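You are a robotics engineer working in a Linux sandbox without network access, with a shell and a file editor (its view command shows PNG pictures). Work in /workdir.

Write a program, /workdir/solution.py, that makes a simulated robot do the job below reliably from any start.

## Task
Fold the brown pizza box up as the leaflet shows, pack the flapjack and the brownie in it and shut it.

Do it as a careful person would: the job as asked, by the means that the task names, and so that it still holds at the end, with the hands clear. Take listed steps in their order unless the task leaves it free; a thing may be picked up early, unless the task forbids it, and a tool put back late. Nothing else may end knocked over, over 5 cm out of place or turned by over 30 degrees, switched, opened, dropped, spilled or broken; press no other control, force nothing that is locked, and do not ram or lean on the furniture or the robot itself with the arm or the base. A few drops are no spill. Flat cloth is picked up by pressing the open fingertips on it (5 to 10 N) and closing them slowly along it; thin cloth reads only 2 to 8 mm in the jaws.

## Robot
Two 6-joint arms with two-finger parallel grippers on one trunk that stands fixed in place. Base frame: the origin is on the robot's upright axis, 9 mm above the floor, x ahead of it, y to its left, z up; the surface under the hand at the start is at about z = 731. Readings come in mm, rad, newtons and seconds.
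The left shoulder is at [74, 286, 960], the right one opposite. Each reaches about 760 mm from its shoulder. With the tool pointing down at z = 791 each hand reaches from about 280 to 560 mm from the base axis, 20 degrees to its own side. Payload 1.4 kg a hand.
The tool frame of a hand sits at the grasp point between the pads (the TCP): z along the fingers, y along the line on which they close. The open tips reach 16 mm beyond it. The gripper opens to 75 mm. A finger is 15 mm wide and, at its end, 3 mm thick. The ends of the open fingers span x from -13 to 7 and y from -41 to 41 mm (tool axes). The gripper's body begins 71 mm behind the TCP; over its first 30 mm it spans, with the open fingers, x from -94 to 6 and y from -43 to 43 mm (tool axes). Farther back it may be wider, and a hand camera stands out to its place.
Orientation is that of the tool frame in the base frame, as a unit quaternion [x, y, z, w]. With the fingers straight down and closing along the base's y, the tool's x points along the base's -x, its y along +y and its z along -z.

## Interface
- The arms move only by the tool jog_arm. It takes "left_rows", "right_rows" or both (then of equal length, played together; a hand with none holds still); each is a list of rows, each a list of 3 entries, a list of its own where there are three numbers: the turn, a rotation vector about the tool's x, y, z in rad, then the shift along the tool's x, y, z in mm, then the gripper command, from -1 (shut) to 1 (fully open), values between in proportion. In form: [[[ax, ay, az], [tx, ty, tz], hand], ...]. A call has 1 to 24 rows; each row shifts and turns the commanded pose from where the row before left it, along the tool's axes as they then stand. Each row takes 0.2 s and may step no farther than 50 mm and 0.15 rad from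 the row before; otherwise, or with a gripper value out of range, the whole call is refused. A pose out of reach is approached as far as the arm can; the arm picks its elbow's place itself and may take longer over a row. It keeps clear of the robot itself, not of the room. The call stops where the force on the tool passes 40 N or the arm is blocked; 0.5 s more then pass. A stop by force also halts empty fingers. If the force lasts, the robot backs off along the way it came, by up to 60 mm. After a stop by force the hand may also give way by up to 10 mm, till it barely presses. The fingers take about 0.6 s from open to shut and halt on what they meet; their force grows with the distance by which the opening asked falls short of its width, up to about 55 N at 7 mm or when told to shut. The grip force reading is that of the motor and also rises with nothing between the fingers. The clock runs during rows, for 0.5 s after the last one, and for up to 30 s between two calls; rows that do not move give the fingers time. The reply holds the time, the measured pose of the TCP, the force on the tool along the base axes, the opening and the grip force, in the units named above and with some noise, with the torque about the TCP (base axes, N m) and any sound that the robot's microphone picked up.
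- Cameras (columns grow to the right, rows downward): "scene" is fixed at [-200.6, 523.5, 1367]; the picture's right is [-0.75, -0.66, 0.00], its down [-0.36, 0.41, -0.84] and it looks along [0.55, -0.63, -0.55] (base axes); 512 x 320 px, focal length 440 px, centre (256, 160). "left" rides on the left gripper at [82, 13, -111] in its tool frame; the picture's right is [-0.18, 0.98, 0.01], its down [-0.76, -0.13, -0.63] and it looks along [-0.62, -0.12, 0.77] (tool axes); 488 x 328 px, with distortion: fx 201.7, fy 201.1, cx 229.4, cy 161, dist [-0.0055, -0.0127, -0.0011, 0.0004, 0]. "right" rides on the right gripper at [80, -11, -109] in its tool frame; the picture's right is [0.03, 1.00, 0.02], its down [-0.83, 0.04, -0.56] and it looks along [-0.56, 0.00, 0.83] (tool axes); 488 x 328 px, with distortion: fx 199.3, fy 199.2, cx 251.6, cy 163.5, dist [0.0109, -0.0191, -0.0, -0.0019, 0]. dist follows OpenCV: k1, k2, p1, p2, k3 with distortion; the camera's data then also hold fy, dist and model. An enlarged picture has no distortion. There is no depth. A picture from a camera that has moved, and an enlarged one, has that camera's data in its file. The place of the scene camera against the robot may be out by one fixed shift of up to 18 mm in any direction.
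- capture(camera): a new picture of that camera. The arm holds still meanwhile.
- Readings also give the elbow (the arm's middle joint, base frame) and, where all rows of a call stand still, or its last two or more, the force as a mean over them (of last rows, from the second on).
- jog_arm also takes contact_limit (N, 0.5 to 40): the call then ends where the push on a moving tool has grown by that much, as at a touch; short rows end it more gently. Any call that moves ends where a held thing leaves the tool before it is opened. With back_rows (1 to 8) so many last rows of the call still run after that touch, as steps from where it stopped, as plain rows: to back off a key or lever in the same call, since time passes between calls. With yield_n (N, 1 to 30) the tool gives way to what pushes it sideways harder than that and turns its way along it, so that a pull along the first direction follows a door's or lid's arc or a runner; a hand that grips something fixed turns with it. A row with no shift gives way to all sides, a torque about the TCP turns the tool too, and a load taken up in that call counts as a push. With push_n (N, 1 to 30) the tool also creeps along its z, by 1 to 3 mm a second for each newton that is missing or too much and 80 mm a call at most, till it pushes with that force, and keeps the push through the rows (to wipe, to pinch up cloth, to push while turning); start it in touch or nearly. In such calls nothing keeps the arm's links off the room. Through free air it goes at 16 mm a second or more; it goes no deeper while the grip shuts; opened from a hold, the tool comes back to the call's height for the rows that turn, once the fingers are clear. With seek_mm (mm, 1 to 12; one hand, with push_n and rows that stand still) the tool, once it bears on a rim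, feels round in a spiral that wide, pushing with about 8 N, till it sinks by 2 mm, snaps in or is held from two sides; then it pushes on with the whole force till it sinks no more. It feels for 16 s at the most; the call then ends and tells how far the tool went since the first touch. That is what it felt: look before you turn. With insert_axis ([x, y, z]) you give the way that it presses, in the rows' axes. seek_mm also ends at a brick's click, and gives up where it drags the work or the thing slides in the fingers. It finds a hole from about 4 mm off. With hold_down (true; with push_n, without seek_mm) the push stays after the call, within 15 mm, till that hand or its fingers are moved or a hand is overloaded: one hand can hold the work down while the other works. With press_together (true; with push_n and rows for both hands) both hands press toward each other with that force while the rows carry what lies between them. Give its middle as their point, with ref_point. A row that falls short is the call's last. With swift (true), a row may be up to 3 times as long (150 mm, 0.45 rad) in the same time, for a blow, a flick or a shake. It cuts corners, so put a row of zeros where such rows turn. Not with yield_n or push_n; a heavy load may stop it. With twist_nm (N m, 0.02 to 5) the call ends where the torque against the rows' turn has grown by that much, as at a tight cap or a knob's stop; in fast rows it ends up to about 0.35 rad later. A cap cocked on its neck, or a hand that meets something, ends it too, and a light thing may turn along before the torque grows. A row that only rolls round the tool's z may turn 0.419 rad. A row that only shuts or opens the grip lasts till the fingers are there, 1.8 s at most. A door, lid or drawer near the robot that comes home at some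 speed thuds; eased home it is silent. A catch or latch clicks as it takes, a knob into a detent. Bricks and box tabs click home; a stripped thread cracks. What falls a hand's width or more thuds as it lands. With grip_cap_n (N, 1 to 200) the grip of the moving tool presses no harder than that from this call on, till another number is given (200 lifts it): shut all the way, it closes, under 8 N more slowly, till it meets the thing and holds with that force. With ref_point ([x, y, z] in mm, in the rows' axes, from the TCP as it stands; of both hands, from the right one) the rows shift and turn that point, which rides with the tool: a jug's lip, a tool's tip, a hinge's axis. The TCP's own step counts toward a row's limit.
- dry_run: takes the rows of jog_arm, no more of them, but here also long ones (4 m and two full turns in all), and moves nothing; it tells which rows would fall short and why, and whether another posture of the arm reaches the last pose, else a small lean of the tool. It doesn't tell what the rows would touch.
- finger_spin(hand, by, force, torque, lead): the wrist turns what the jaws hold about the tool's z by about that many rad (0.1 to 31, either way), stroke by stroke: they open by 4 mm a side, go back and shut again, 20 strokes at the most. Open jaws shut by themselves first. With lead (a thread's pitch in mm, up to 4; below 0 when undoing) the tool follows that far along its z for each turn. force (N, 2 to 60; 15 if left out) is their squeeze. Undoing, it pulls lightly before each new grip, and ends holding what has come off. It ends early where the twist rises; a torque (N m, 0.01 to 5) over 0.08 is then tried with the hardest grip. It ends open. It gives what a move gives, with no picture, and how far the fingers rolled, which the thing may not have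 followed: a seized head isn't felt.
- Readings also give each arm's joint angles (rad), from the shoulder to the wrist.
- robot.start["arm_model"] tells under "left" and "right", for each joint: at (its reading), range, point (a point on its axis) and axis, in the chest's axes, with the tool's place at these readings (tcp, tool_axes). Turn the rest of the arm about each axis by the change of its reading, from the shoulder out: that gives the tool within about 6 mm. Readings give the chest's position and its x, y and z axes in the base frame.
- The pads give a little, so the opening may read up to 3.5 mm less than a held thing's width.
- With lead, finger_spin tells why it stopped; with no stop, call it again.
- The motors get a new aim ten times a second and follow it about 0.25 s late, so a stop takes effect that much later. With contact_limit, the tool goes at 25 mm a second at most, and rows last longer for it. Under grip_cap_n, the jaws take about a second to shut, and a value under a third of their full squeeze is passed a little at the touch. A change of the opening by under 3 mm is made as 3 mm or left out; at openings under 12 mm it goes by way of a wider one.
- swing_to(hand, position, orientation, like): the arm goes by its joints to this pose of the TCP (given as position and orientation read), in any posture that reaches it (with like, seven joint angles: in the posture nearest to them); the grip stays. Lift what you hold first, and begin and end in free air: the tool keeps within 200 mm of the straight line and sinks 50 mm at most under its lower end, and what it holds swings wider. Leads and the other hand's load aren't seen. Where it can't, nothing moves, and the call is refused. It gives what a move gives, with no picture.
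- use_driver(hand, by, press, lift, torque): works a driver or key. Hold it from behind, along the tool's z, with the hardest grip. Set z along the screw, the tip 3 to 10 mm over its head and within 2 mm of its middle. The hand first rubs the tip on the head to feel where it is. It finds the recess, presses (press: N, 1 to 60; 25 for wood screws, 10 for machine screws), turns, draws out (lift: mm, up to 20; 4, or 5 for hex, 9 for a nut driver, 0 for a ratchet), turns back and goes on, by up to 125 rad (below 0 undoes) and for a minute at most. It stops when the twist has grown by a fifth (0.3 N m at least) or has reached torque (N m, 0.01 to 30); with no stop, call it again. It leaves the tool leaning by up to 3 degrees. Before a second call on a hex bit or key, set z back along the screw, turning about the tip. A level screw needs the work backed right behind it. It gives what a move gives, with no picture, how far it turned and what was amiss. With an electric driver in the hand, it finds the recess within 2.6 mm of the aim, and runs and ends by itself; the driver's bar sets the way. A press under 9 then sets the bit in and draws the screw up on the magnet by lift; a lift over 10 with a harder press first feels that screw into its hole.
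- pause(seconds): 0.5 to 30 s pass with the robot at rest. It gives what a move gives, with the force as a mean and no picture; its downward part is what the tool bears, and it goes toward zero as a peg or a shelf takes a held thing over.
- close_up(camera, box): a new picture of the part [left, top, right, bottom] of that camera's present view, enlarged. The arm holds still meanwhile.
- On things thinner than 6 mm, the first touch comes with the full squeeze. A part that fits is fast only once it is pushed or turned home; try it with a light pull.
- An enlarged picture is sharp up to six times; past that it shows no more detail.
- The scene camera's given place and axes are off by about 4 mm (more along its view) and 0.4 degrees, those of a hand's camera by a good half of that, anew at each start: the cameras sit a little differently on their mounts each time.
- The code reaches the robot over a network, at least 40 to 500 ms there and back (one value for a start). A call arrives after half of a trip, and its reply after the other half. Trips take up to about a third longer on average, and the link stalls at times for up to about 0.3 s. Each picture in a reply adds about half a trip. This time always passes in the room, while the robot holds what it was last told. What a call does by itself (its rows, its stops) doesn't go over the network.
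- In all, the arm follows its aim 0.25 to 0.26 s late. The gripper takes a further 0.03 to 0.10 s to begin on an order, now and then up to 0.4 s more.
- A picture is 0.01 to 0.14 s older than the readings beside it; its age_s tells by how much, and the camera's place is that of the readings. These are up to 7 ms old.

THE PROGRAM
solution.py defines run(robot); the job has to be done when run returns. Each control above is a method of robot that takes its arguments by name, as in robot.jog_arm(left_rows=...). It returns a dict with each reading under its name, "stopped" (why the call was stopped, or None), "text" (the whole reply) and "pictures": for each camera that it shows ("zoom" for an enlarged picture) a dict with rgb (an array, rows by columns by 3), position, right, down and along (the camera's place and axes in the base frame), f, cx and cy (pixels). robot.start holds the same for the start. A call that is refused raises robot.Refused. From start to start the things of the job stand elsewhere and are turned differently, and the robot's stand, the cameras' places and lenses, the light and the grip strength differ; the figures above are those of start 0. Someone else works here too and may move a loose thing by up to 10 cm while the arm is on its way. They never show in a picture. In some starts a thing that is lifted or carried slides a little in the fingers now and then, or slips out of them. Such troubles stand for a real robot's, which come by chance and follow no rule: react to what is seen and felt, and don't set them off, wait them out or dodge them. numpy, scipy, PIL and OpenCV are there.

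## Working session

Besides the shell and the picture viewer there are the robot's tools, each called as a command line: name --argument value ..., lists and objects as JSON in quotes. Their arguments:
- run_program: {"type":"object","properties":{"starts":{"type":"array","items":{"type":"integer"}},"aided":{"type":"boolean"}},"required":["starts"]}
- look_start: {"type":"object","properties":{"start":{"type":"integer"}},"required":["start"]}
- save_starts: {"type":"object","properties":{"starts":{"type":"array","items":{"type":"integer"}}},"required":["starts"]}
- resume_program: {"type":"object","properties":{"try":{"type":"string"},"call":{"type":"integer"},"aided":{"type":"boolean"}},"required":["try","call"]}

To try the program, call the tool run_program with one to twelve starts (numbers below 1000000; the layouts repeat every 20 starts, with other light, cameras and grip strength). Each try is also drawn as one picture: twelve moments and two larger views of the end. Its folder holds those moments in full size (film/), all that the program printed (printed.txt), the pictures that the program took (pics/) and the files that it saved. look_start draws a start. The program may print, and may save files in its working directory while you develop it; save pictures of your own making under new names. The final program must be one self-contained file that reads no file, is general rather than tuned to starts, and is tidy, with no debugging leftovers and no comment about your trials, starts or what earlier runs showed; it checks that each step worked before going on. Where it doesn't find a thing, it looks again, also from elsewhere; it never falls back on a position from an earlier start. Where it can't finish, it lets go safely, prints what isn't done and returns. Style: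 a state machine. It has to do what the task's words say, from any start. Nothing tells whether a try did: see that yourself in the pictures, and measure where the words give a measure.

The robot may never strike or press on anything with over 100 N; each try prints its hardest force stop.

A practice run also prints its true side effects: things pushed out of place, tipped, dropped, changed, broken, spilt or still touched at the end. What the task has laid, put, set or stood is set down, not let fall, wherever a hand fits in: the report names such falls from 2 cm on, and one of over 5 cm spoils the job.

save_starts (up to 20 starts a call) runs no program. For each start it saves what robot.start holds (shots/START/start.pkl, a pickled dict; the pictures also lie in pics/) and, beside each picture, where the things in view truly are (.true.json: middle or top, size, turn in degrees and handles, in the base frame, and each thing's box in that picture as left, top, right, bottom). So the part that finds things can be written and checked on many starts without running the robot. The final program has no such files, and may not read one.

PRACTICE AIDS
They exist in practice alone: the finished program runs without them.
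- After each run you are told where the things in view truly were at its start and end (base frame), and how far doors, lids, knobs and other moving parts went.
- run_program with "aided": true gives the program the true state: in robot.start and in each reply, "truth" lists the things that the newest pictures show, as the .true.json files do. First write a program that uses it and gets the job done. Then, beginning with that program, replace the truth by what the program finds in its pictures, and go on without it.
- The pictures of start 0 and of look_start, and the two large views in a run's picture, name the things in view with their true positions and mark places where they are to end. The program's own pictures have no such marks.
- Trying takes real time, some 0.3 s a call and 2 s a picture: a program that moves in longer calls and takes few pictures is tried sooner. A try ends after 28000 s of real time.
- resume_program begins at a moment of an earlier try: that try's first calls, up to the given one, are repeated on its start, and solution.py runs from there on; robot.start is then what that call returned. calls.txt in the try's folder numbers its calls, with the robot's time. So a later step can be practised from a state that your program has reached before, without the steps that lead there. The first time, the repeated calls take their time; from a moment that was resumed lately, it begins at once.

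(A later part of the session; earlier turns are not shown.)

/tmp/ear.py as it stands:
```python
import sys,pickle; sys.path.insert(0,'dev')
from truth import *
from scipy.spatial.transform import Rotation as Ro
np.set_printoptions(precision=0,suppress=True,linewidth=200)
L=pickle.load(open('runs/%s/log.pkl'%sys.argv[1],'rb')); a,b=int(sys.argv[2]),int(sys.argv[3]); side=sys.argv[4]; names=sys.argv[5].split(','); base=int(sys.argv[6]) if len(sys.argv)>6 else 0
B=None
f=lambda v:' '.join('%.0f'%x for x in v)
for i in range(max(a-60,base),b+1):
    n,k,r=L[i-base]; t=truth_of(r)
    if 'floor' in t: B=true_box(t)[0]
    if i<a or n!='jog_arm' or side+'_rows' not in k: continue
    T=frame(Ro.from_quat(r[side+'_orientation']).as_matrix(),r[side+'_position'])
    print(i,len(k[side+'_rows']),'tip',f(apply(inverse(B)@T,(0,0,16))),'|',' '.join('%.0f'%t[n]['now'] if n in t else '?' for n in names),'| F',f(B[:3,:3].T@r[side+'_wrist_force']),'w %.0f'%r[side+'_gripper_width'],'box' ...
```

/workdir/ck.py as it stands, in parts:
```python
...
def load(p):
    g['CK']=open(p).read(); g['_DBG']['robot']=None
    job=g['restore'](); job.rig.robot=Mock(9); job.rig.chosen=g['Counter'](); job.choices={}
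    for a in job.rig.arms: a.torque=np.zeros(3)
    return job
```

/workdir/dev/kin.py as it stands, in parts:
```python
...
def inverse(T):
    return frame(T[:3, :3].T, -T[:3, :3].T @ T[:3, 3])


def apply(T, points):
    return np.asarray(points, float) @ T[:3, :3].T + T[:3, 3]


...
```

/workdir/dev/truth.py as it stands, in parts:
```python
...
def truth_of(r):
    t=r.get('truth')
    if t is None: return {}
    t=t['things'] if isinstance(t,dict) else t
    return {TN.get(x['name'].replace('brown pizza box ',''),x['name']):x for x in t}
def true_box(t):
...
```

```bash
cd /workdir && cat dev/see.py
```

```text
from box import *  #DEV
from scipy import ndimage
from scipy.linalg import block_diag
from collections import namedtuple
from itertools import product

PIECE = 18.0
GREEN, BLUE = 1, 2


Lines = namedtuple("Lines", "panel dark ends")


def box_lines():
    """Short pieces of all lines of the card: their panels, their kinds (edge, slot, or the crease's name),
    their ends and their outward directions."""
    lines = [("floor", "slot", (29 * s, 84.8), (66 * s, 84.8), (0, 1)) for s in (1, -1)]
    for name, (_, _, _, outline) in PANELS.items():
        corners = np.array(outline, float)
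        spin = np.sign(cv2.contourArea(corners.astype(np.float32), True))
        hinges = [(n, np.array(p[1]), np.array(p[2])) for n, p in PANELS.items() if name in (n, p[0]) and p[0]]
        for a, b in zip(corners, np.roll(corners, -1, 0)):
            kind = next((n for n, p, d in hinges if abs((a - p) @ d) < 0.1 and abs((b - p) @ d) < 0.1), "edge")
            if kind != name:
                lines.append((name, kind, a, b, unit([b[1] - a[1], a[0] - b[0]]) * spin))
    pieces = []
    for name, kind, a, b, out in lines:
        stops = np.linspace(a, b, int(np.linalg.norm(np.subtract(b, a)) / PIECE + 0.45) + 1)
        pieces += [(name, kind, ends, out) for ends in zip(stops[:-1], stops[1:])]
    return [np.array(column) for column in zip(*pieces)]


LINE_PANELS, LINE_KINDS, LINE_ENDS, LINE_OUTS = box_lines()


def hidden(points, eye, frames):
    """Which points of the box have a panel between them and the eye."""
    covered = np.zeros(len(points), bool)
    for name, T in frames.items():
        local, origin = (points - T[:3, 3]) @ T[:3, :3], (eye - T[:3, 3]) @ T[:3, :3]
        face = CARD if origin[2] > CARD / 2 else 0.0
        behind = (local[:, 2] - face) * np.sign(origin[2] - face) < -0.3
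        hits = origin + (local[behind] - origin) * (face - origin[2]) / (local[behind, 2:] - origin[2])
        covered[behind] |= (hits[:, :2] @ HULLS[name][:, :2].T + HULLS[name][:, 2]).max(1) < -0.6
    return covered


def visible_lines(angles, eye, panels=PANELS, flat=8):
    """The pieces of some panels that an eye (in the box's axes) should see: as a dark line or as a change
    of shade, and with their ends on the blank. The gap beside an ear is one line while it lies about flat."""
    frames = panel_frames(angles)
    T, middles = np.array([frames[name] for name in LINE_PANELS]), LINE_ENDS.mean(1)
    view = unit(np.einsum("nji,nj->ni", T[:, :3, :3], eye - T[:, :3, 3]) - np.insert(middles, 2, CARD / 2, 1))
    edge, bent = LINE_KINDS == "edge", np.array([angles.get(kind, 0) > 25 for kind in LINE_KINDS])
    rim = edge & ((view[:, :2] * LINE_OUTS).sum(1) > 0.25)
    gap = np.zeros_like(edge)
    for (side, across_), (end, along) in product((("side+", 1), ("side-", -1)), (("front", 1), ("back", -1))):
        if abs(angles[side]) + abs(angles[end]) < flat:
            gap |= edge & (np.abs(middles * [across_, along] - [88.5, 116.3]) < [2.5, 24.8]).all(1)
    heights = np.where(bent | (rim & ~gap), CARD / 2, CARD * (view[:, 2] > 0))
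    ends = np.insert(LINE_ENDS + 1.4 * (gap[:, None] * LINE_OUTS)[:, None], 2, heights[:, None], 2)
    points = np.einsum("nij,nj->ni", T[:, :3, :3], ends.mean(1)) + T[:, :3, 3]
    points += unit(eye - points) * np.where(edge | (LINE_KINDS == "slot"), 0.5, 5.0)[:, None]
    seen = np.isin(LINE_PANELS, list(panels)) & ~(gap & (np.abs(middles[:, 0]) > 89)) & ~hidden(points, eye, frames)
    return Lines(LINE_PANELS[seen], (gap | rim | ~(edge | bent))[seen], ends[seen])


def folded(lines, angles):
    """The pieces' ends in the box's axes."""
    frames = panel_frames(angles)
    T = np.array([frames[name] for name in lines.panel]).reshape(-1, 4, 4)
    return np.einsum("nij,nkj->nki", T[:, :3, :3], lines.ends) + T[:, None, :3, 3]


def prepare(picture):
    """Adds a logarithmic colour picture and a mask of what is neither gripper nor border."""
    rgb = picture["rgb"].astype(np.float32)
    smooth = cv2.GaussianBlur(rgb, (0, 0), 1.0)
    level = np.percentile(smooth[..., 0], 75)
    warmth = (smooth[..., 0] - smooth[..., 2]) / (smooth[..., 0] + 12)
    grey = (smooth[..., 0] < 0.16 * level) | ((smooth[..., 0] < 0.5 * level) & (warmth < 0.2))
    grey = cv2.morphologyEx(grey.astype(np.uint8), cv2.MORPH_OPEN, np.ones((5, 5)))
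    picture["free"] = 1.0 - cv2.dilate(grey, np.ones((9, 9))).astype(np.float32)
    picture["log"] = np.log(rgb + 12)
    return picture


def line_responses(picture, ends, dark, widths, reach):
    """For each piece, how much the picture looks like its line at each sideways offset (half pixels)."""
    along = ends[:, 1] - ends[:, 0]
    normal = unit(along[:, ::-1] * [1, -1])
    pad = 16
    offsets = np.arange(-2 * reach - pad, 2 * reach + pad + 1) / 2
    shares = np.linspace(0.08, 0.92, 12)
    grid = (ends[:, None, None, 0] + shares[None, :, None, None] * along[:, None, None]
            + offsets[None, None, :, None] * normal[:, None, None]).astype(np.float32)
    flat = grid.reshape(-1, len(offsets), 2)
    strips = cv2.remap(picture["log"], flat, None, cv2.INTER_LINEAR, borderMode=cv2.BORDER_REPLICATE)
    profiles = strips.reshape(len(ends), len(shares), -1, 3).mean(1)
    free = cv2.remap(picture["free"], flat, None, cv2.INTER_NEAREST).reshape(len(ends), len(shares), -1).mean(1) > 0.9
    responses = np.zeros(free.shape)
    for i, profile in enumerate(profiles):
        sigma = np.clip(0.9 * widths[i], 1.8, 7.0)
        ridge = ndimage.gaussian_filter1d(profile.mean(1) - profile.mean(), sigma, order=2) * sigma ** 2 * 2.5
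        if dark[i]:
            strength = np.maximum(ridge, 0)
        else:
            slope = ndimage.gaussian_filter1d(profile, 2.0, axis=0, order=1) * 5.0
            grey = slope.mean(1)
            strength = np.sqrt(grey ** 2 + 4 * ((slope - grey[:, None]) ** 2).sum(1))
        peaks = (strength >= np.roll(strength, 1)) & (strength > np.roll(strength, -1)) & free[i]
        near = ndimage.maximum_filter1d(strength * free[i], 17)
        responses[i] = peaks * strength ** 2 / (strength ** 2 + 0.05 ** 2) * strength / (near + 1e-6)
    return responses[:, pad:-pad], free[:, pad:-pad]


def fit_lines(picture, dark, place, prior, rounds=3):
    """Fits parameters so that the pieces, put before the camera by place(parameters), lie on the picture's lines.

    The parameters are 0 with covariance prior beforehand. Gives them with their covariance and each piece's match.
    """
    rng = np.random.default_rng(0)
    count = len(prior)
    x, spread = np.zeros(count), prior
    weight = np.linalg.inv(prior)
    steps = 0.02 * np.sqrt(np.diag(prior))
    match, seen = np.zeros(len(dark)), np.zeros(len(dark), bool)
    size = picture["rgb"].shape[1::-1]
    for _ in range(rounds):
        points = place(x)
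        ends = to_pixels(picture, points)
        middle = ends.mean(1)
        use = ((points[..., 2].min(1) > 40) & (np.linalg.norm(ends[:, 1] - ends[:, 0], axis=1) > 3)
               & (middle > -10).all(1) & (middle < np.add(size, 10)).all(1))
        if use.sum() < 3:
            return x, prior, match * 0, seen
        ends, middle = ends[use], middle[use]
        shifts = np.stack([(to_pixels(picture, place(x + d)[use]).mean(1) - middle) / d.sum()
                           for d in np.diag(steps)], -1)
        normal = unit((ends[:, 1] - ends[:, 0])[:, ::-1] * [1, -1])
        A = np.einsum("ni,nij->nj", normal, shifts)
        scatter = np.sqrt(np.einsum("ni,ij,nj->n", A, spread, A))
        reach = int(np.clip(3 * np.percentile(scatter, 90), 8, 90))
        scale = picture["f"] / points[use].mean(1)[:, 2]
        peaks, free = line_responses(picture, ends, dark[use], CARD * scale, reach)
        rows = np.arange(len(A))
        noise = np.hypot(0.5, 0.6 * scale)
        shift, cover = np.zeros(count), spread
        while True:
            blur = max(np.median(np.sqrt(np.einsum("ni,ij,nj->n", A, cover, A))) / 4, np.median(noise))
            lags = np.arange(-int(5 * blur), int(5 * blur) + 1) / 2
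            ridge = np.exp(ndimage.grey_dilation(np.log(peaks + 1e-3), structure=[-0.5 * (lags / blur) ** 2]))
            ridge = np.where(free, ridge, np.maximum(ridge, 0.15))
            tries = rng.multivariate_normal(shift, cover, 3000)
            columns = np.clip(np.rint(2 * (tries @ A.T + reach)).astype(int), 0, 4 * reach)
            score = ridge[rows, columns].sum(1) - 0.25 * np.einsum("ki,ij,kj->k", tries + x, weight, tries + x)
            best = tries[np.argsort(score)[-60:]]
            shift, cover = best[-15:].mean(0), 0.6 * np.cov(best.T).reshape(count, count) + 0.15 * cover
            if blur <= np.median(noise):
                break
        offsets = np.arange(-2 * reach, 2 * reach + 1) / 2
        for slack in (3.0, 2.5, 2.0, 1.5, 1.5):
            likely = peaks * np.exp(-0.5 * ((offsets - (A @ shift)[:, None]) / (slack * noise[:, None])) ** 2)
            strength = likely.max(1)
            W = A.T * strength / (2 * noise ** 2)
            covariance = np.linalg.inv(W @ A + weight)
            shift = covariance @ (W @ offsets[likely.argmax(1)] - weight @ x)
        x = x + shift
        spread = 0.12 * spread + 6 * covariance
        match[:], seen[:] = 0, False
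        match[use] = strength
        seen[use] = free[rows, np.clip(np.rint(2 * (A @ shift + reach)).astype(int), 0, 4 * reach)]
    return x, covariance, match, seen


Fit = namedtuple("Fit", "shift covariance match weakest")


def fit_box(picture, hand, lens, prior, angles, worked):
    """Fits the hand's pose in the box's axes to the lines of the panels that have not been worked on. Gives also
    each seen piece's match, and the mean match of those that run across or along the box, if less."""
    panels = [name for name in PANELS if name not in carried_by(worked)]
    bent = [name for name in panels if angles.get(name)]
    lines = visible_lines(angles, (hand @ lens)[:3, 3], panels)

    def place(x):
        shape = {**angles, **{name: angles[name] + change for name, change in zip(bent, x[6:])}}
        return apply(inverse(hand @ shifted(x) @ lens), folded(lines, shape))

    x, covariance, match, seen = fit_lines(picture, lines.dark, place, block_diag(prior, *[2.5 ** 2] * len(bent)))
    picture.setdefault('drawn', []).append((place(x)[seen], match[seen]))  #DEV
    ways = unit(np.diff(folded(lines, angles)[seen], axis=1)[:, 0])[:, :2] ** 2
    return Fit(x[:6], covariance[:6, :6], match[seen], (match[seen] @ ways / (ways.sum(0) + 1)).min())


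def line_marks(picture):
    """How much more than its surroundings each pixel looks like a line."""
    slopes = [cv2.Sobel(picture["log"], cv2.CV_32F, *order) / 8 for order in ((1, 0), (0, 1))]
    energy = sum(slope.mean(2) ** 2 + 12 * slope.var(2) for slope in slopes)
    level = np.log(np.sqrt(cv2.GaussianBlur(energy, (0, 0), 0.7)) + 0.03)
    return (level - cv2.GaussianBlur(level, (0, 0), 4.5)) * picture["free"]


def shape_match(views, angles, panels):
    """How well the lines of some panels lie above the table and on the marks of the views
    (picture, marks, camera in the box's axes)."""
    total = 0
    for picture, marks, camera in views:
        ends = folded(visible_lines(angles, camera[:3, 3], panels, 0), angles)
        sunk, ends = -1 - ends[..., 2].min(initial=-1), apply(inverse(camera), ends)
        pixels = np.rint(16 * to_pixels(picture, ends[ends[..., 2].min(1) > 40])).astype(np.int32)
        drawn = cv2.polylines(np.zeros(marks.shape, np.uint8), pixels, False, 255, 1, cv2.LINE_AA, 4)
        total += marks.ravel() @ drawn.ravel() / 255 / picture["f"] - 0.1 * sunk
    return total / len(views)


def find_shape(views, angles, worked, locked):
    """The creases' angles that fit the views best. Those that were worked on may stand anyhow, the other bent
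    ones near where they stood; the wall's top is too narrow to tell. Many shapes are kept as long as panels
    farther out are unknown."""
    def cost(shape):
        change = [(shape[name] - angles[name]) / (50 if name in worked else 15) for name in CREASES]
        return 0.03 * np.square(change).sum() - shape_match(views, shape, set(PANELS) - set(carried_by(unknown)))

    free = [name for name in CREASES if (name in worked or angles[name] and name not in locked) and name != "top"]
    shapes, unknown = [angles], [name for name in free if name in worked]
    for name in unknown + free:
        step = np.degrees(2 / min(depth_of(name), 80))
        tried = np.arange(-25, 125, step) if unknown else shapes[0][name] + np.arange(-24, 25, 1.2)
        tried = tried[tried < (95 if name == "back" else 180)]
        unknown = unknown[1:]
        shapes = sorted(({**shape, name: angle} for shape in shapes for angle in tried), key=cost)
        shapes = shapes[:30 if set(unknown) & set(carried_by([name])) else 1]
    return shapes[0]


def edge_maps(picture):
    """For each of 12 directions, how clearly a line runs that way through each pixel."""
    smooth = cv2.GaussianBlur(picture["log"], (0, 0), 0.8)
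    slopes = cv2.Sobel(smooth, cv2.CV_32F, 0, 1) - 1j * cv2.Sobel(smooth, cv2.CV_32F, 1, 0)
    aligned, energy = (ndimage.gaussian_filter(part.sum(2), 1.8) for part in (slopes ** 2, np.abs(slopes) ** 2))
    aligned /= energy + 0.3 * ndimage.gaussian_filter(energy, 7) + np.percentile(energy, 30)
    return np.array([np.maximum((aligned * np.exp(-2j * np.pi * k / 12)).real, 0) ** 2 for k in range(12)], np.float32)


def search(picture, camera, ends, xs, ys, yaws, count):
    """The likeliest places (x, y, yaw) on a grid for a thing whose lines have these ends, best first."""
    step = xs[1] - xs[0]
    slack = 2 * int(0.7 * step * picture["f"] / (camera[2, 3] - ends[..., 2].mean()) + 0.5) + 1
    maps = np.pad(ndimage.maximum_filter(edge_maps(picture), (1, slack, slack)), ((0,), (1,), (1,)))
    maps[:, 1:-1, 1:-1] -= ndimage.uniform_filter(maps, (1, 41, 41))[:, 1:-1, 1:-1] / 2
    view = inverse(camera)
    grid = np.stack(np.meshgrid(xs, ys, 0, indexing="ij"), -1) @ view[:3, :3].T
    scores = []
    for yaw in yaws:
        a, b = (to_pixels(picture, (grid + apply(view @ frame(turn([0, 0, yaw])), ends[:, k])).astype(np.float32))
                for k in (0, 1))
        way = np.rint(np.arctan2(*(b - a).T[::-1]).T * 12 / np.pi).astype(int) % 12
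        spot = np.clip((a + b) / 2 + 1.5, 0, np.array(maps.shape[:0:-1]) - 1).astype(int)
        scores.append(maps[way, spot[..., 1], spot[..., 0]].mean(-1))
    scores = np.array(scores)
    peaks = np.argwhere(scores == ndimage.maximum_filter(scores, 5))
    peaks = peaks[np.argsort(-scores[tuple(peaks.T)])[:count]]
    search.scores = scores[tuple(peaks.T)]  #DEV
    return [np.array([xs[i], ys[j], yaws[k]]) for k, i, j in peaks]


def top_view(picture, image, camera, plane, xs, ys):
    """An image that belongs to the picture, sampled on a grid in a plane."""
    grid = apply(inverse(camera) @ plane, np.stack(np.broadcast_arrays(xs[:, None], ys, 0), -1))
    return cv2.remap(image, to_pixels(picture, grid).astype(np.float32), None, cv2.INTER_LINEAR)


def redness(picture, against=GREEN):
    """How much redder than wood and card each pixel is, against another colour."""
    smooth = cv2.GaussianBlur(np.log(picture["rgb"].astype(np.float32) + 6), (0, 0), 1.5)
    red = smooth[..., 0] - smooth[..., against]
    return red - np.median(red[smooth[..., 0] >= np.percentile(smooth[..., 0], 60)])


def speckle(picture):
    """Fine texture without a direction, in units of that of wood and card."""
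    grey = picture["rgb"].astype(np.float32).mean(2)
    slopes = cv2.Sobel(grey, cv2.CV_32F, 0, 1) + 1j * cv2.Sobel(grey, cv2.CV_32F, 1, 0)
    aligned, energy = (ndimage.gaussian_filter(part, 1.5) for part in (slopes ** 2, np.abs(slopes) ** 2))
    grain = np.sqrt(np.maximum(energy - np.abs(aligned), 1e-6))
    return grain / np.median(grain[grey >= np.percentile(grey, 60)])


BAR = np.array([125.0, 52.0, 20.0])
BAR_CORNERS = np.array([[1, 1, 0], [-1, 1, 0], [-1, -1, 0], [1, -1, 0]]) * BAR / 2
BAR_RIM = np.array([[a + (b - a) * k / 5, a + (b - a) * (k + 1) / 5]
                    for a, b in zip(BAR_CORNERS, np.roll(BAR_CORNERS, -1, 0)) for k in range(5)])


def fit_bar(picture, camera, top, spread=(3, 3, 0.5, 0.04)):
    """Moves the frame of a bar's top face onto the picture's lines. Gives it with how much it looks like a bar."""
    def moved(x):
        return top @ frame(turn([0, 0, x[3]]), x[:3])

    x, _, match, _ = fit_lines({**picture, "free": np.ones_like(picture["free"])}, np.zeros(len(BAR_RIM), bool),
                               lambda x: apply(inverse(camera) @ moved(x), BAR_RIM), np.diag(spread) ** 2, 2)
    face = (moved(x), np.linspace(-55, 55, 40), np.linspace(-19, 19, 14))
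    red, rough = (np.percentile(top_view(picture, image(picture), camera, *face), 15) for image in (redness, speckle))
    picture.setdefault('bars', []).append((moved(x), match, red, rough))  #DEV
    return moved(x), match.mean() * np.clip(rough / 1.8, 0, 1) * np.clip(3 + red / 0.08, 0, 1)
```

```bash
cd /workdir && for d in runs/070_* runs/071_*; do echo "--- $d"; n=$(grep -n "== shut" $d/debug.txt | head -1 | cut -d: -f1); [ -n "$n" ] && tail -n +$n $d/debug.txt | grep -E "choose|upright|home" | cut -c1-150; done
```

```text
--- runs/070_start26
[1758] ! choose  (('front', 0, 10, 1, 38), ('back', 0, 10, -1, 58)) 4.9
[1779] upright 90 35 nan 99 99 box [-21.  -3.  -1.] tilt 0 tip [  2.8 -74.4  71.5] err [-2.1 -1.9  0.7] F [  4. -10.  -3.] w 74.9
[1831] home 90 92 89 99 99 box [-21.   1.  -0.] tilt 0 tip [  4.4 -55.   43.4] err [-0.6  0.5  0.4] F [-6. -5. 10.] w 74.9
--- runs/070_start28
[1613] ! choose  (('front', 0, 0, 1, 38), ('back', 0, 0, -1, 58)) 0.2
[1630] upright 90 32 nan 95 100 box [12. -1. -0.] tilt 0 tip [ -4.  -71.9  76.1] err [-4.  -0.1  5.7] F [  5. -10.  -2.] w 74.9
[1680] home 90 92 88 95 100 box [12.  4. -0.] tilt 0 tip [ -3.2 -52.3  40.8] err [-3.2  3.  -1.5] F [-5. -2.  7.] w 74.9
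--- runs/070_start30
[1375] ! choose  (('front', 0, 10, 1, 38), ('back', 0, 10, -1, 66)) 1.9
[1398] upright 90 31 nan 97 96 box [ 7. -2. -0.] tilt 0 tip [  1.8 -75.1  80. ] err [-3.2  2.1  7. ] F [  5. -10.  -3.] w 75.1
[1454] home 88 95 85 96 96 box [ 6.  7. -0.] tilt 0 tip [  1.6 -47.7  41.3] err [-3.3  7.8 -1.6] F [-5. -2.  6.] w 75.1
--- runs/070_start31
[1606] ! choose  (('front', 0, 0, 1, 38), ('back', 0, 10, -1, 66)) 0.3
[1629] upright 90 29 nan 102 101 box [-2. -4. -0.] tilt 0 tip [  3.5 -78.5  73.9] err [-1.4 -1.2  0.8] F [ 4. -8. -3.] w 75.0
[1667] home 90 92 89 102 101 box [-2. -2. -0.] tilt 0 tip [  4.5 -56.   42.4] err [-0.5 -0.5 -0.7] F [-6. -4.  8.] w 75.0
--- runs/070_start34
[1553] ! choose  [('side+', 0, 0, -1, -2)] 0.0
[1598] ! choose  (('front', 0, 0, 1, 38), ('back', 0, 10, -1, 58)) 0.4
[1625] upright 90 35 nan 101 97 box [ 6. -4. -0.] tilt 0 tip [  1.1 -73.3  72.5] err [-3.9 -0.8  1.7] F [  5. -10.  -2.] w 74.9
[1685] home 88 95 85 101 97 box [ 6.  8. -0.] tilt 0 tip [  2.9 -48.5  42.2] err [-2.   6.9 -0.9] F [-1. -1.  7.] w 74.9
--- runs/070_start37
[1486] ! choose  (('front', 0, 0, 1, 38), ('back', 0, 10, -1, 58)) 0.4
[1501] upright 90 34 nan 102 96 box [ 3. -1. -1.] tilt 0 tip [ -0.7 -72.   72.3] err [-5.6  0.6  1.5] F [ 4. -9. -2.] w 75.0
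[1541] home 90 92 88 102 96 box [ 4.  5. -1.] tilt 0 tip [  2.5 -51.3  40.8] err [-2.4  4.1 -2.3] F [-3. -3.  8.] w 75.0
--- runs/070_start38
--- runs/070_start40
[1352] ! choose  (('front', 0, 0, 1, 38), ('back', 0, 0, -1, 58)) 0.2
[1369] upright 90 32 nan 92 101 box [10.  2. -0.] tilt 0 tip [ -0.7 -71.9  75.4] err [-0.7 -0.1  5. ] F [ 5. -8. -3.] w 75.0
[1421] home 90 92 88 92 101 box [11.  5.  1.] tilt 0 tip [  1.1 -54.1  41.3] err [ 1.2  1.2 -1. ] F [-5. -3.  8.] w 75.0
--- runs/070_start43
[1938] ! choose  (('front', 0, 0, 1, 38), ('back', 0, 10, -1, 58)) 0.6
[1961] upright 90 32 nan 96 101 box [-2.  7. -0.] tilt 0 tip [  0.2 -69.1  75. ] err [-4.7  3.4  4.3] F [ 5. -6. -4.] w 75.0
[2013] home 87 89 98 96 100 box [-3. 21.  0.] tilt 0 tip [  3.8 -50.5  47.8] err [-1.1  5.   4.8] F [-4. -2. 12.] w 75.0
[2033] ! choose  (('front', 0, 10, 1, 38), ('back', 0, 0, -1, 66)) 5.9
[2056] upright 87 87 90 96 100 box [-6.  9. -3.] tilt 0 tip [ -4.3 -74.1  73.2] err [-4.3  2.4  0.4] F [ 4. -5. -4.] w 75.0
[2110] home 88 95 85 96 100 box [-7.  9. -3.] tilt 0 tip [ -1.9 -56.1  40.9] err [-1.9 -0.7 -1.3] F [-5. -3. 10.] w 75.0
--- runs/070_start45
[1512] ! choose  [('side+', 0, 0, -1, -2)] 0.0
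[1557] ! choose  (('front', 0, 0, 1, 38), ('back', 0, 10, -1, 58)) 0.4
[1584] upright 90 33 nan 98 97 box [3. 3. 0.] tilt 0 tip [  0.6 -72.3  74.3] err [-4.4  0.2  3.5] F [ 3. -7. -2.] w 75.0
[1636] home 88 95 85 98 97 box [ 3. 14.  1.] tilt 0 tip [  2.9 -50.1  41.3] err [-2.1  5.4 -1.7] F [-6. -1.  7.] w 75.0
--- runs/070_start49
--- runs/070_start52
[1521] ! choose  (('front', 0, 0, 1, 38), ('back', 0, 0, -1, 58)) 0.2
[1540] upright 90 33 nan 98 97 box [-7.  6.  0.] tilt 0 tip [ -2.8 -72.2  73.7] err [-2.8 -0.4  3.4] F [  4. -10.  -3.] w 74.9
[1590] home 88 95 85 98 97 box [-7. 12.  0.] tilt 0 tip [  0.2 -53.5  40.9] err [ 0.2  1.8 -1.3] F [-7. -3.  8.] w 74.6
--- runs/071_start41
[1493] ! choose  (('front', 0, 10, 1, 38), ('back', 0, 0, -1, 66)) 4.0
[1516] upright 90 26 nan 98 97 box [ 8.  3. -0.] tilt 0 tip [ -1.7 -76.3  78.2] err [-1.7  0.2  5.4] F [ 6. -8. -5.] w 74.9
[1576] home 87 90 92 97 96 box [10. 14. -0.] tilt 0 tip [  1.4 -50.6  47.2] err [1.4 4.7 5. ] F [-6. -3. 11.] w 74.9
--- runs/071_start42
--- runs/071_start44
[1509] ! choose  (('front', 0, 0, 1, 38), ('back', 0, 10, -1, 58)) 0.4
[1524] upright 90 34 nan 93 94 box [-1. -5. -1.] tilt 0 tip [  3.  -73.4  74.4] err [-2.  -0.9  3.6] F [ 4. -9. -3.] w 75.0
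[1568] home 90 92 89 93 94 box [-1. -3. -0.] tilt 0 tip [  4.7 -55.8  42.5] err [-0.2 -0.3 -0.5] F [-4. -3.  9.] w 75.0
--- runs/071_start53
[1433] ! choose  (('front', 0, 0, 1, 38), ('back', 0, 10, -1, 58)) 0.4
[1452] upright 90 34 nan 96 95 box [ 9. -1. -1.] tilt 0 tip [  2.5 -72.2  74.3] err [-2.4  0.4  3.5] F [ 4. -9. -2.] w 75.0
[1500] home 90 92 88 96 95 box [ 9.  1. -0.] tilt 0 tip [  4.3 -55.1  41.6] err [-0.7  0.4 -1.5] F [-2. -2.  9.] w 75.0
--- runs/071_start55
[1579] ! choose  (('front', 0, 0, 1, 38), ('back', 0, 10, -1, 58)) 0.4
[1598] upright 90 34 nan 95 93 box [4. 5. 0.] tilt 0 tip [ -0.6 -72.6  73.2] err [-5.6 -0.1  2.4] F [ 3. -9. -3.] w 75.0
[1640] home 90 92 89 95 93 box [ 4. 10.  0.] tilt 0 tip [  1.2 -52.5  41.7] err [-3.7  3.  -1.4] F [-3. -2.  8.] w 74.8
--- runs/071_start56
[1407] ! choose  (('front', 0, 0, 1, 38), ('back', 0, 10, -1, 58)) 0.4
[1424] upright 90 34 nan 96 98 box [-4.  4.  0.] tilt 0 tip [  3.4 -72.1  72.5] err [-1.5  0.4  1.7] F [ 4. -9. -4.] w 75.0
[1474] home 88 95 85 96 98 box [-5. 13.  1.] tilt 0 tip [  5.5 -50.5  41.7] err [ 0.5  4.9 -1.4] F [-3. -2. 11.] w 74.8
--- runs/071_start58
[1831] ! choose  (('front', 0, 0, 1, 38), ('back', 0, 10, -1, 58)) 0.4
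[1854] upright 90 34 nan 93 98 box [ 6.  3. -0.] tilt 0 tip [ -0.4 -67.8  73.2] err [-5.3  4.8  2.4] F [ 5. -8. -4.] w 75.0
[1918] home 88 95 85 93 97 box [ 6. 15.  0.] tilt 0 tip [  1.4 -43.8  41.7] err [-3.5 11.7 -1.3] F [-2. -1. 10.] w 75.0
--- runs/071_start59
[1341] ! choose  (('front', 0, 0, 1, 38), ('back', 0, 30, -1, 58)) 1.3
[1366] upright 51 75 60 106 107 box [-2.  5.  2.] tilt 0 tip [ 20.1 -86.3  86.3] err [ 15.8 -12.4  14.6] F [  1. -13.   4.] w 74.7
[1400] home 78 92 57 170 171 box [8. 7. 7.] tilt 0 tip [ 25.3 -42.7  60.5] err [20.9 13.  15.8] F [-2.  1. 13.] w 74.4
--- runs/071_start61
[1465] ! choose  (('front', 0, 0, 1, 38), ('back', 0, 0, -1, 66)) 0.1
[1484] upright 90 29 nan 98 93 box [ 9.  2. -0.] tilt 0 tip [ -4.1 -76.4  75.3] err [-4.1  0.1  2.5] F [ 6. -8. -4.] w 75.0
[1530] home 90 92 88 98 93 box [ 9.  8. -0.] tilt 0 tip [ -2.6 -52.9  40.6] err [-2.6  2.4 -1.8] F [-4. -2.  9.] w 75.0
--- runs/071_start67
--- runs/071_start69
[1541] ! choose  (('front', 0, 0, 1, 38), ('back', 0, 10, -1, 58)) 0.4
[1564] upright 90 33 nan 94 98 box [-3.  3. -0.] tilt 0 tip [  1.4 -73.   73.9] err [-3.5 -0.5  3.1] F [ 3. -9. -4.] w 75.0
[1614] home 90 93 88 94 98 box [-2.  5.  0.] tilt 0 tip [  5.2 -56.4  42.7] err [ 0.3 -1.  -0.3] F [-3. -3. 11.] w 75.0
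--- runs/071_start72
[1418] ! choose  (('front', 0, 0, 1, 38), ('back', 0, 10, -1, 58)) 0.4
[1433] upright 90 34 nan 94 101 box [-7.  6.  0.] tilt 0 tip [  2.8 -74.1  72.4] err [-2.1 -1.5  1.6] F [ 5. -9. -2.] w 74.9
[1479] home 89 93 86 94 101 box [-7.  8.  0.] tilt 0 tip [  4.4 -57.   42.7] err [-0.4 -1.5 -0.4] F [-6. -3. 11.] w 74.9
```

```bash
cd /workdir && cat dev/pack.py; for d in runs/070_* runs/071_*; do n=$(grep -n "== shut" $d/debug.txt | head -1 | cut -d: -f1); [ -n "$n" ] && tail -n +$n $d/debug.txt | grep -E "seen.* lid " | sed -E "s/.*(back [0-9]+\([0-9]+\) lid [0-9]+\([0-9]+\) flap [-0-9]+\([0-9a-z]+\)).*/${d:5} \1/"; done; grep -E "bar|== pack" runs/071_start41/debug.txt | cut -c1-170 | tail -22
```

```text
from look import *  #DEV

SLOTS = (35.0, -35.0)       # where the bars' middles go, across the box
SOFT_GRIP = 4.0


def bars_around(rig, picture, place, reach):
    """Frames of what may be a bar's top face within reach of a place, with their scores, the best first."""
    def resting(x, y, yaw):
        on_board = block_gap(np.array([[x, y, TABLE]]), rig.things["board"]) < 0
        return lying(x, y, yaw, TABLE + BAR[2] + (BOARD if on_board else CARD))

    camera, offsets = rig.left.pose() @ rig.left.lens, np.arange(-reach, reach + 1, 4.0)
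    record(rig, picture, camera, place, reach, rig.things["board"], kind='bars')  #DEV
    places = search(picture, camera, BAR_RIM + (TABLE + 27) * UP, place[0] + offsets, place[1] + offsets,
                    np.radians(np.arange(0, 180, 4.0)), reach // 8)
    return sorted((fit_bar(picture, camera, resting(*at)) for at in places), key=lambda fit: -fit[1])


def bar_from_near(rig, top):
    """Looks closely at what may be a bar, from straight above and then askew, since it may glare.
    Gives the frame of its top face if it is one."""
    for nth, slants in enumerate(((-15, 0), (0, -25), (-25, -15))):
        aim = top[:3, 3]
        for q in islice(viewpoints(rig, rig.left, aim, 200, slants), nth, nth + 1):
            seen, score = bars_around(rig, view(rig, rig.left, q), aim, 48)[0]
            debug('bar', seen[:2, 3], round(score, 2), bar_error(rig, seen))  #DEV
            if score > 0.55 and np.linalg.norm(seen[:3, 3] - aim) < 25:
                return seen
            if score < 0.28 + 0.1 * nth:
                return None
            top = seen if score > 0.45 else top
    return None


def find_bars(rig, packed):
    """Frames of the top faces of both bars, the one nearer to the box first. So many should be in it by now."""
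    def new(top):
        return all(np.abs(apply(inverse(bar), top[:3, 3])[:2] / BAR[:2]).max() > 0.8 for bar in bars)

    arm, bars = rig.left, []
    box, board = rig.box()[:2, 3], rig.things["board"].pose[:2, 3]
    spots = [box + (0, 20)] * (packed > 0) + [board, (box + board) / 2, box + (20, 0)]
    for picture in overviews(rig, arm, spots + [board + polar(120, way) for way in (0, 180, 90, -90)], 300):
        for top, score in bars_around(rig, picture, apply(arm.pose(), arm.lens[:3, 3] + 300 * SIGHT), 152)[:6]:
            seen = bar_from_near(rig, top) if score > 0.34 and new(top) else None
            if seen is not None and new(seen):
                bars.append(seen)
            if len(bars) == 2:
                return sorted(bars, key=lambda bar: np.linalg.norm(bar[:2, 3] - box))
    raise Trouble("%s not to be seen" % ("one bar is" if bars else "the bars are"))


def lies_in(rig, bar, slot, slack):
    """Whether no corner of a bar is farther outside its place in the box than that."""
    u, v, _ = np.abs(apply(inverse(rig.box()) @ bar, BAR_CORNERS) - (slot, -2, 0)).max(0)
    return max(u - BAR[1] / 2, v - BAR[0] / 2) < slack


def bar_way(bar, end, tilt, lift=0.0, opening=None, step=14):
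    """The fingertips on both sides of a bar's middle, a little above its foot."""
    R = turn([0, 0, end * np.pi]) @ turn([0, np.radians(tilt), 0]) @ DOWNWARD
    return Way(bar @ frame(R, (lift + 6 - BAR[2]) * UP - R @ (TIP - [3, 0, 0])), opening, step=step,
               touch=("board", "cloth", "side+", "side-"))


def pack_bar(rig, slot, bar):
    """Takes a bar gently by its sides and sets it down in the box."""
    arm = rig.left

    def goal(turned):
        return rig.box() @ lying(slot, -2, (turned + 0.5) * np.pi, CARD + BAR[2])

    def over(top, end, tilt, opening=None):
        return bar_way(top, end, tilt, TABLE + 94 - top[2, 3], opening)

    def plan(option):
        tilt, end, turned = option
        tops = (bar, blend(bar, goal(turned), 0.5), goal(turned))
        return [over(top, end, tilt, 62) for top in tops] + [bar_way(top, end, tilt, 0, 62) for top in tops[::2]]

    def seen_again():
        picture = take_picture(rig, arm)
        record(rig, picture, arm.pose() @ arm.lens, bar, kind='bar')  #DEV
        top, score = fit_bar(picture, arm.pose() @ arm.lens, bar, (1, 2.5, 0.5, 0.02))
        debug('near bar', round(score, 2), bar_error(rig, top))  #DEV
        if score < 0.25:
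            raise Trouble("the bar is no longer there")
        return top

    def set_down(top):
        rig.go(arm, over(top, end, tilt), bar_way(top, end, tilt, 12))
        rig.trim(arm, 1.5)
        rig.go(arm, bar_way(top, end, tilt, -1.5, step=3))
        arm.holding = False
        rig.go(arm, bar_way(top, end, tilt, -1.5, 62, 50), rest=4)
        rig.lift_off(arm)

    tilt, end, turned = rig.choose(arm, plan, list(product((0, 4, 8, 12, -8, 18, 24, -20), (0, 1), (0, 1))))
    rig.hover(arm, bar_way(bar, end, tilt, 0, FULL_OPEN), 80)
    bar = seen_again()
    rig.go(arm, bar_way(bar, end, tilt, 22, 68))
    rig.trim(arm, 1.5)
    seen_again()
    rig.go(arm, bar_way(bar, end, tilt, 0, step=4))
    rig.trim(arm, 1.5)
    rig.go(arm, bar_way(bar, end, tilt, 0, 0, 50), rest=5, grip_cap_n=SOFT_GRIP)
    tell(rig, 'grip', arm)  #DEV
    if abs(arm.width - BAR[1]) > 7:
        raise Trouble("the fingers have missed the bar")
    arm.holding = True
    try:
        rig.go(arm, bar_way(bar, end, tilt, 8, step=4), over(bar, end, tilt))
        set_down(goal(turned))
    except Trouble:
        rig.wait(2)
        if abs(arm.width - BAR[1]) < 7:
            rig.lift_off(arm, 72)
            set_down(bar)
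        raise
    finally:
        arm.holding = False
070_start26 back 91(90) lid 90(92) flap 70(88)
070_start28 back 89(90) lid 92(92) flap 85(88)
070_start30 back 89(88) lid 91(95) flap 85(85)
070_start31 back 88(90) lid 92(92) flap 92(88)
[1598] seen [365. -79.   4.] top 90(81) inner 90(98) lid 15(20) flap 50(58) side+ 88(91)
070_start34 back 91(88) lid 90(95) flap 68(85)
070_start37 back 91(90) lid 91(92) flap 68(88)
070_start40 back 91(90) lid 90(92) flap 70(88)
070_start43 back 82(87) lid 92(88) flap 41(90)
070_start43 back 87(88) lid 94(95) flap 79(85)
070_start45 back 89(88) lid 91(95) flap 85(85)
070_start52 back 89(88) lid 91(95) flap 87(85)
071_start41 back 84(87) lid 94(89) flap 91(89)
071_start44 back 89(90) lid 92(92) flap 88(88)
071_start53 back 91(90) lid 90(92) flap 70(88)
071_start55 back 87(90) lid 94(92) flap 89(89)
071_start56 back 87(88) lid 95(95) flap 79(85)
071_start58 back 87(88) lid 95(95) flap 76(85)
071_start59 back 91(43) lid 87(52) flap 106(59)
071_start61 back 89(90) lid 92(92) flap 85(88)
071_start69 back 90(88) lid 90(94) flap 89(85)
071_start72 back 87(88) lid 94(95) flap 91(85)
[1328] == pack 1 t=1966
[1341] bar [319.  157.9] 0.93 flapjack [ 0.8  1.1 -0.7  0.4]
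[1347] bar [403.  182.3] 0.79 brownie [ 2.5  1.4 -0.2  0.3]
[1352] near bar 0.95 flapjack [ 0.2  2.5 -0.9  0.5]
[1365] near bar 0.96 flapjack [-0.8  2.4 -1.   0.5]
[1405] == pack 2 t=2059
[1416] bar [324.1 -45.4] 0.83 flapjack [ 2.   0.5 -0.1 -0.2]
[1422] bar [403.1 182.8] 0.73 brownie [ 0.8  0.1 -0.2 -0.1]
[1425] near bar 0.82 brownie [-0.3  0.7  0.   0. ]
[1438] near bar 0.49 brownie [-1.6  0.2  0.3  0.1]
[1478] == pack 3 t=2138
[1489] bar [324.6 -45. ] 0.85 flapjack [ 0.3  0.8 -0.1 -0.1]
[1492] bar [397.1 -43.6] 0.67 brownie [-1.   1.4 -0.5  0.1]
```

```bash
cd /workdir && cat dev/truth.py && cat > /tmp/ang.py <<'E'
import sys,pickle; sys.path.insert(0,'/workdir/dev')
from truth import *
L=pickle.load(open('/workdir/runs/%s/log.pkl'%sys.argv[1],'rb'))
names=sys.argv[4].split(',')
for i in range(int(sys.argv[2]),int(sys.argv[3])):
    n,k,r=L[i]; t=truth_of(r)
    if not t: continue
    B=true_box(t)[0] if 'floor' in t else None
    bars=[(b[0],np.round(apply(inverse(B),np.array(t[b]['middle'],float)),0)) for b in ('flapjack','brownie') if b in t and B is not None]
    print(i,n,[x[0] for x in k if 'rows' in x],' '.join('%s %.1f'%(m,t[m]['now']) for m in names if m in t),bars)
E
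python3 /tmp/ang.py 071_start41 1510 1582 back,lid,flap,wing+,wing-,side+ | cut -c1-190 | awk 'NR%3==0 || NR>28'
```

```text
from box import *  #DEV
from scipy.optimize import least_squares
TN={'brown pizza box':'floor','front wall':'front','wall top':'top','inner wall':'inner','back wall':'back','lid':'lid','lid flap':'flap'}
for a,b in (('left','+'),('right','-')):
    TN.update({a+' side':'side'+b,a+' front ear':'front ear'+b,a+' back ear':'back ear'+b,a+' lid wing':'wing'+b})
def truth_of(r):
    t=r.get('truth')
    if t is None: return {}
    t=t['things'] if isinstance(t,dict) else t
    return {TN.get(x['name'].replace('brown pizza box ',''),x['name']):x for x in t}
def true_box(t):
    b=t['floor']; ang={n:x['now'] for n,x in t.items() if 'now' in x}
    F=panel_frames(ang)
    piv={'wing+':(WING_U,-226.3),'wing-':(-WING_U,-226.3)}
    ok=[n for n in ang if PANELS[n][0]=='floor' or (PANELS[n][0] in ang and (PANELS[PANELS[n][0]][0] in ang or PANELS[PANELS[n][0]][0]=='floor'))]
    A=np.array([[0,0,1.5]]+[apply(F[n],[*piv.get(n,PANELS[n][1]),1.5]) for n in ok]);B=np.array([b['centre']]+[t[n]['pivot'] for n in ok])
    y0=np.radians(b['yaw']-180)
    f=lambda x:np.r_[(apply(frame(turn([0,0,x[3]]),x[:3]),A)-B).ravel(),(x[3]-y0)*50]
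    x=least_squares(f,[*b['centre'],y0]).x
    return frame(turn([0,0,x[3]]),x[:3]),angTraceback (most recent call last):
  File "/tmp/ang.py", line 9, in <module>
    bars=[(b[0],np.round(apply(inverse(B),np.array(t[b]['middle'],float)),0)) for b in ('flapjack','brownie') if b in t and B is not None]
                                                   ~~~~^^^^^^^^^^
KeyError: 'middle'
```

```bash
cd /workdir && sed -i "s/t\[b\]\['middle'\]/t[b]['centre']/" /tmp/ang.py && python3 /tmp/ang.py 071_start41 1510 1582 back,lid,flap,wing+,wing-,side+ | cut -c1-190 | awk 'NR%4==0 || NR>26'
```

```text
1513 dry_run ['r'] lid 18.8 flap 58.0 wing+ 97.5 wing- 96.9 side+ 88.9 [('f', array([-39.,  -3.,  12.])), ('b', array([33., -2., 12.]))]
1517 dry_run ['r'] back 90.5 lid 26.4 wing+ 97.5 wing- 96.9 [('f', array([-38.,  -2.,  13.])), ('b', array([33., -2., 13.]))]
1521 dry_run ['r'] back 90.5 lid 73.5 flap 58.0 wing+ 97.4 wing- 96.9 [('f', array([-38.,  -3.,  12.])), ('b', array([34., -2., 12.]))]
1525 dry_run ['l'] back 90.5 lid 73.9 flap 58.0 wing+ 97.4 [('f', array([-38.,  -2.,  13.])), ('b', array([34., -1., 13.]))]
1529 dry_run ['l'] back 90.5 lid 74.0 flap 58.0 wing+ 97.4 wing- 96.9 [('f', array([-38.,  -2.,  13.])), ('b', array([34., -1., 13.]))]
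1533 dry_run ['l'] back 90.5 lid 74.0 flap 58.0 wing+ 97.4 wing- 96.9 [('f', array([-38.,  -2.,  13.])), ('b', array([34., -1., 13.]))]
1536 jog_arm ['l'] back 90.5 lid 74.0 flap 58.0 wing+ 97.4 wing- 96.9 [('f', array([-38.,  -3.,  13.])), ('b', array([34., -2., 13.]))]
1537 close_up [] back 90.5 lid 74.0 flap 58.0 wing+ 97.4 wing- 96.9 [('f', array([-38.,  -3.,  13.])), ('b', array([34., -2., 13.]))]
1538 dry_run ['l'] back 90.5 lid 74.0 flap 58.0 wing+ 97.4 wing- 96.9 [('f', array([-38.,  -3.,  13.])), ('b', array([34., -2., 13.]))]
1539 jog_arm ['l'] back 90.4 lid 73.7 flap 70.3 wing+ 97.4 wing- 96.9 [('f', array([-38.,  -3.,  13.])), ('b', array([34., -2., 13.]))]
1540 dry_run ['l'] back 90.4 lid 73.7 flap 70.3 wing+ 97.4 wing- 96.9 [('f', array([-38.,  -3.,  13.])), ('b', array([34., -2., 13.]))]
1541 jog_arm ['l'] back 90.5 lid 73.4 flap 70.3 wing+ 97.4 wing- 96.9 [('f', array([-38.,  -3.,  13.])), ('b', array([34., -2., 13.]))]
1542 dry_run ['l'] back 90.5 lid 73.4 flap 70.3 wing+ 97.4 wing- 96.9 [('f', array([-38.,  -3.,  13.])), ('b', array([34., -2., 13.]))]
1543 jog_arm ['l'] back 90.5 lid 72.8 flap 78.7 wing+ 97.4 wing- 96.9 [('f', array([-38.,  -3.,  13.])), ('b', array([34., -2., 13.]))]
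1544 dry_run ['l'] back 90.5 lid 72.8 flap 78.8 wing+ 97.4 wing- 96.9 [('f', array([-38.,  -3.,  13.])), ('b', array([34., -2., 13.]))]
1545 jog_arm ['l'] back 90.5 lid 72.7 flap 79.4 wing+ 97.4 wing- 96.9 [('f', array([-38.,  -3.,  13.])), ('b', array([34., -2., 13.]))]
1546 dry_run ['l'] back 90.5 lid 72.7 flap 79.4 wing+ 97.4 wing- 96.9 [('f', array([-38.,  -3.,  13.])), ('b', array([34., -2., 13.]))]
1547 jog_arm ['l'] back 90.5 lid 72.7 flap 79.6 wing+ 97.4 wing- 96.9 [('f', array([-38.,  -3.,  13.])), ('b', array([34., -2., 13.]))]
1548 dry_run ['l'] back 90.5 lid 72.7 flap 79.6 wing+ 97.4 wing- 96.9 [('f', array([-38.,  -3.,  13.])), ('b', array([34., -2., 13.]))]
1549 jog_arm ['l'] back 90.5 lid 72.5 flap 82.4 wing+ 97.4 wing- 96.9 [('f', array([-38.,  -3.,  13.])), ('b', array([34., -2., 13.]))]
1550 dry_run ['l'] back 90.5 lid 72.5 flap 82.4 wing+ 97.4 wing- 96.9 [('f', array([-38.,  -3.,  13.])), ('b', array([34., -2., 13.]))]
1551 jog_arm ['l'] back 90.4 lid 72.6 flap 84.2 wing+ 97.4 wing- 96.9 [('f', array([-38.,  -3.,  13.])), ('b', array([34., -2., 13.]))]
1552 dry_run ['l'] back 90.4 lid 72.6 flap 84.3 wing+ 97.4 wing- 96.9 [('f', array([-38.,  -3.,  13.])), ('b', array([34., -2., 13.]))]
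1553 jog_arm ['l'] back 90.4 lid 72.5 flap 84.4 wing+ 97.4 wing- 96.9 [('f', array([-38.,  -3.,  13.])), ('b', array([34., -2., 13.]))]
1554 dry_run ['l'] back 90.4 lid 72.5 flap 84.5 wing+ 97.4 wing- 96.9 [('f', array([-38.,  -3.,  13.])), ('b', array([34., -2., 13.]))]
1555 jog_arm ['l'] back 90.5 lid 72.3 flap 85.8 wing+ 97.4 wing- 96.9 [('f', array([-38.,  -3.,  12.])), ('b', array([34., -2., 12.]))]
1556 dry_run ['l'] back 90.5 lid 72.3 flap 85.9 wing+ 97.4 wing- 96.9 [('f', array([-38.,  -3.,  12.])), ('b', array([34., -2., 12.]))]
1557 jog_arm ['l'] back 90.5 lid 72.2 flap 86.5 wing+ 97.4 wing- 96.9 [('f', array([-38.,  -3.,  13.])), ('b', array([34., -2., 13.]))]
1558 dry_run ['l'] back 90.5 lid 72.2 flap 86.5 wing+ 97.4 wing- 96.9 [('f', array([-38.,  -3.,  13.])), ('b', array([34., -2., 13.]))]
1559 jog_arm ['l'] back 90.5 lid 72.2 flap 87.8 wing+ 97.4 wing- 96.9 [('f', array([-38.,  -2.,  13.])), ('b', array([34., -1., 13.]))]
1560 dry_run ['l'] back 90.5 lid 72.2 flap 88.2 wing+ 97.4 wing- 96.9 [('f', array([-38.,  -2.,  13.])), ('b', array([34., -1., 13.]))]
1561 jog_arm ['l'] back 90.5 lid 72.1 flap 90.2 wing+ 97.4 wing- 96.9 [('f', array([-38.,  -2.,  13.])), ('b', array([34., -1., 13.]))]
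1562 dry_run ['l'] back 90.5 lid 72.1 flap 90.4 wing+ 97.4 wing- 96.9 [('f', array([-38.,  -2.,  13.])), ('b', array([34., -1., 13.]))]
1563 jog_arm ['l'] back 88.5 lid 74.3 flap 98.1 wing+ 97.4 wing- 96.9 [('f', array([-38.,  -2.,  12.])), ('b', array([34., -2., 12.]))]
1564 close_up [] back 88.5 lid 74.3 flap 98.1 wing+ 97.4 wing- 96.9 [('f', array([-38.,  -2.,  12.])), ('b', array([34., -2., 12.]))]
1565 dry_run ['r'] back 88.5 lid 74.3 flap 98.2 wing+ 97.4 wing- 96.9 [('f', array([-38.,  -2.,  12.])), ('b', array([34., -2., 12.]))]
1566 jog_arm ['r'] back 87.9 lid 75.0 flap 98.3 wing+ 97.4 wing- 96.9 [('f', array([-38.,  -2.,  13.])), ('b', array([34., -2., 13.]))]
1567 dry_run ['r'] back 87.9 lid 75.0 flap 98.3 wing+ 97.4 wing- 96.9 [('f', array([-38.,  -2.,  13.])), ('b', array([34., -2., 13.]))]
1568 jog_arm ['r'] back 86.3 lid 82.1 flap 98.8 wing+ 97.4 wing- 96.9 [('f', array([-38.,  -2.,  13.])), ('b', array([34., -2., 13.]))]
1569 dry_run ['l'] back 86.4 lid 82.6 flap 98.6 wing+ 97.4 wing- 96.8 [('f', array([-38.,  -2.,  13.])), ('b', array([34., -2., 13.]))]
1570 jog_arm ['l'] back 86.9 lid 87.7 flap 93.0 wing+ 97.2 wing- 96.7 [('f', array([-38.,  -3.,  13.])), ('b', array([33., -3., 13.]))]
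1571 dry_run ['r'] back 86.9 lid 87.7 flap 92.9 wing+ 97.2 wing- 96.7 [('f', array([-38.,  -3.,  13.])), ('b', array([33., -3., 13.]))]
1572 jog_arm ['r'] back 87.0 lid 88.2 flap 92.8 wing+ 97.1 wing- 96.6 [('f', array([-38.,  -3.,  13.])), ('b', array([33., -3., 13.]))]
1573 dry_run ['r'] back 87.0 lid 88.3 flap 92.8 wing+ 97.1 wing- 96.6 [('f', array([-38.,  -3.,  13.])), ('b', array([33., -3., 13.]))]
1574 jog_arm ['r'] back 87.1 lid 89.5 flap 92.4 wing+ 96.9 wing- 96.4 [('f', array([-38.,  -3.,  13.])), ('b', array([33., -3., 13.]))]
1575 dry_run ['r'] back 87.1 lid 89.6 flap 92.3 wing+ 96.9 wing- 96.3 [('f', array([-38.,  -3.,  13.])), ('b', array([33., -3., 13.]))]
1576 jog_arm ['r'] back 87.1 lid 89.7 flap 91.8 wing+ 96.9 wing- 96.3 [('f', array([-38.,  -3.,  12.])), ('b', array([33., -3., 12.]))]
1577 dry_run ['r'] back 87.1 lid 89.7 flap 91.8 wing+ 96.9 wing- 96.3 [('f', array([-38.,  -3.,  12.])), ('b', array([33., -3., 12.]))]
1578 jog_arm ['r'] back 87.1 lid 89.2 flap 89.4 wing+ 96.8 wing- 96.3 [('f', array([-38.,  -4.,  13.])), ('b', array([34., -3., 13.]))]
1579 dry_run ['r'] back 87.1 lid 89.2 flap 89.4 wing+ 96.8 wing- 96.3 [('f', array([-38.,  -4.,  13.])), ('b', array([34., -3., 13.]))]
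1580 jog_arm ['r'] back 87.1 lid 89.2 flap 89.4 wing+ 96.8 wing- 96.3 [('f', array([-38.,  -4.,  13.])), ('b', array([34., -3., 13.]))]
1581 dry_run ['l'] back 87.1 lid 89.2 flap 89.4 wing+ 96.8 wing- 96.3 [('f', array([-38.,  -4.,  13.])), ('b', array([34., -3., 13.]))]
```

```bash
cd /workdir && python3 /tmp/ear.py 071_start41 1562 1581 left back,lid,flap | cut -c1-170; python3 /tmp/ear.py 070_start43 2000 2018 left back,lid,flap | cut -c1-170;  python3 /tmp/ear.py 071_start58 1905 1922 left back,lid,flap | cut -c1-170
```

```text
1563 3 tip -7 68 54 | 88 74 98 | F -10 10 0 w 0 box 371 -39 
1570 9 tip -7 75 52 | 87 88 93 | F 8 -7 -1 w 0 box 372 -29 
2000 2 tip 2 89 53 | 90 73 92 | F -8 11 0 w 0 box 362 -97 
2002 2 tip 3 81 52 | 89 74 103 | F -9 10 -2 w 0 box 362 -97 
2009 9 tip 5 86 49 | 87 87 98 | F 7 -9 -2 w 0 box 360 -83 
1905 2 tip -5 71 58 | 86 79 101 | F -7 16 -0 w 0 box 372 -82 
1912 10 tip -2 80 57 | 87 87 93 | F 7 -8 -4 w 0 box 371 -71 
```

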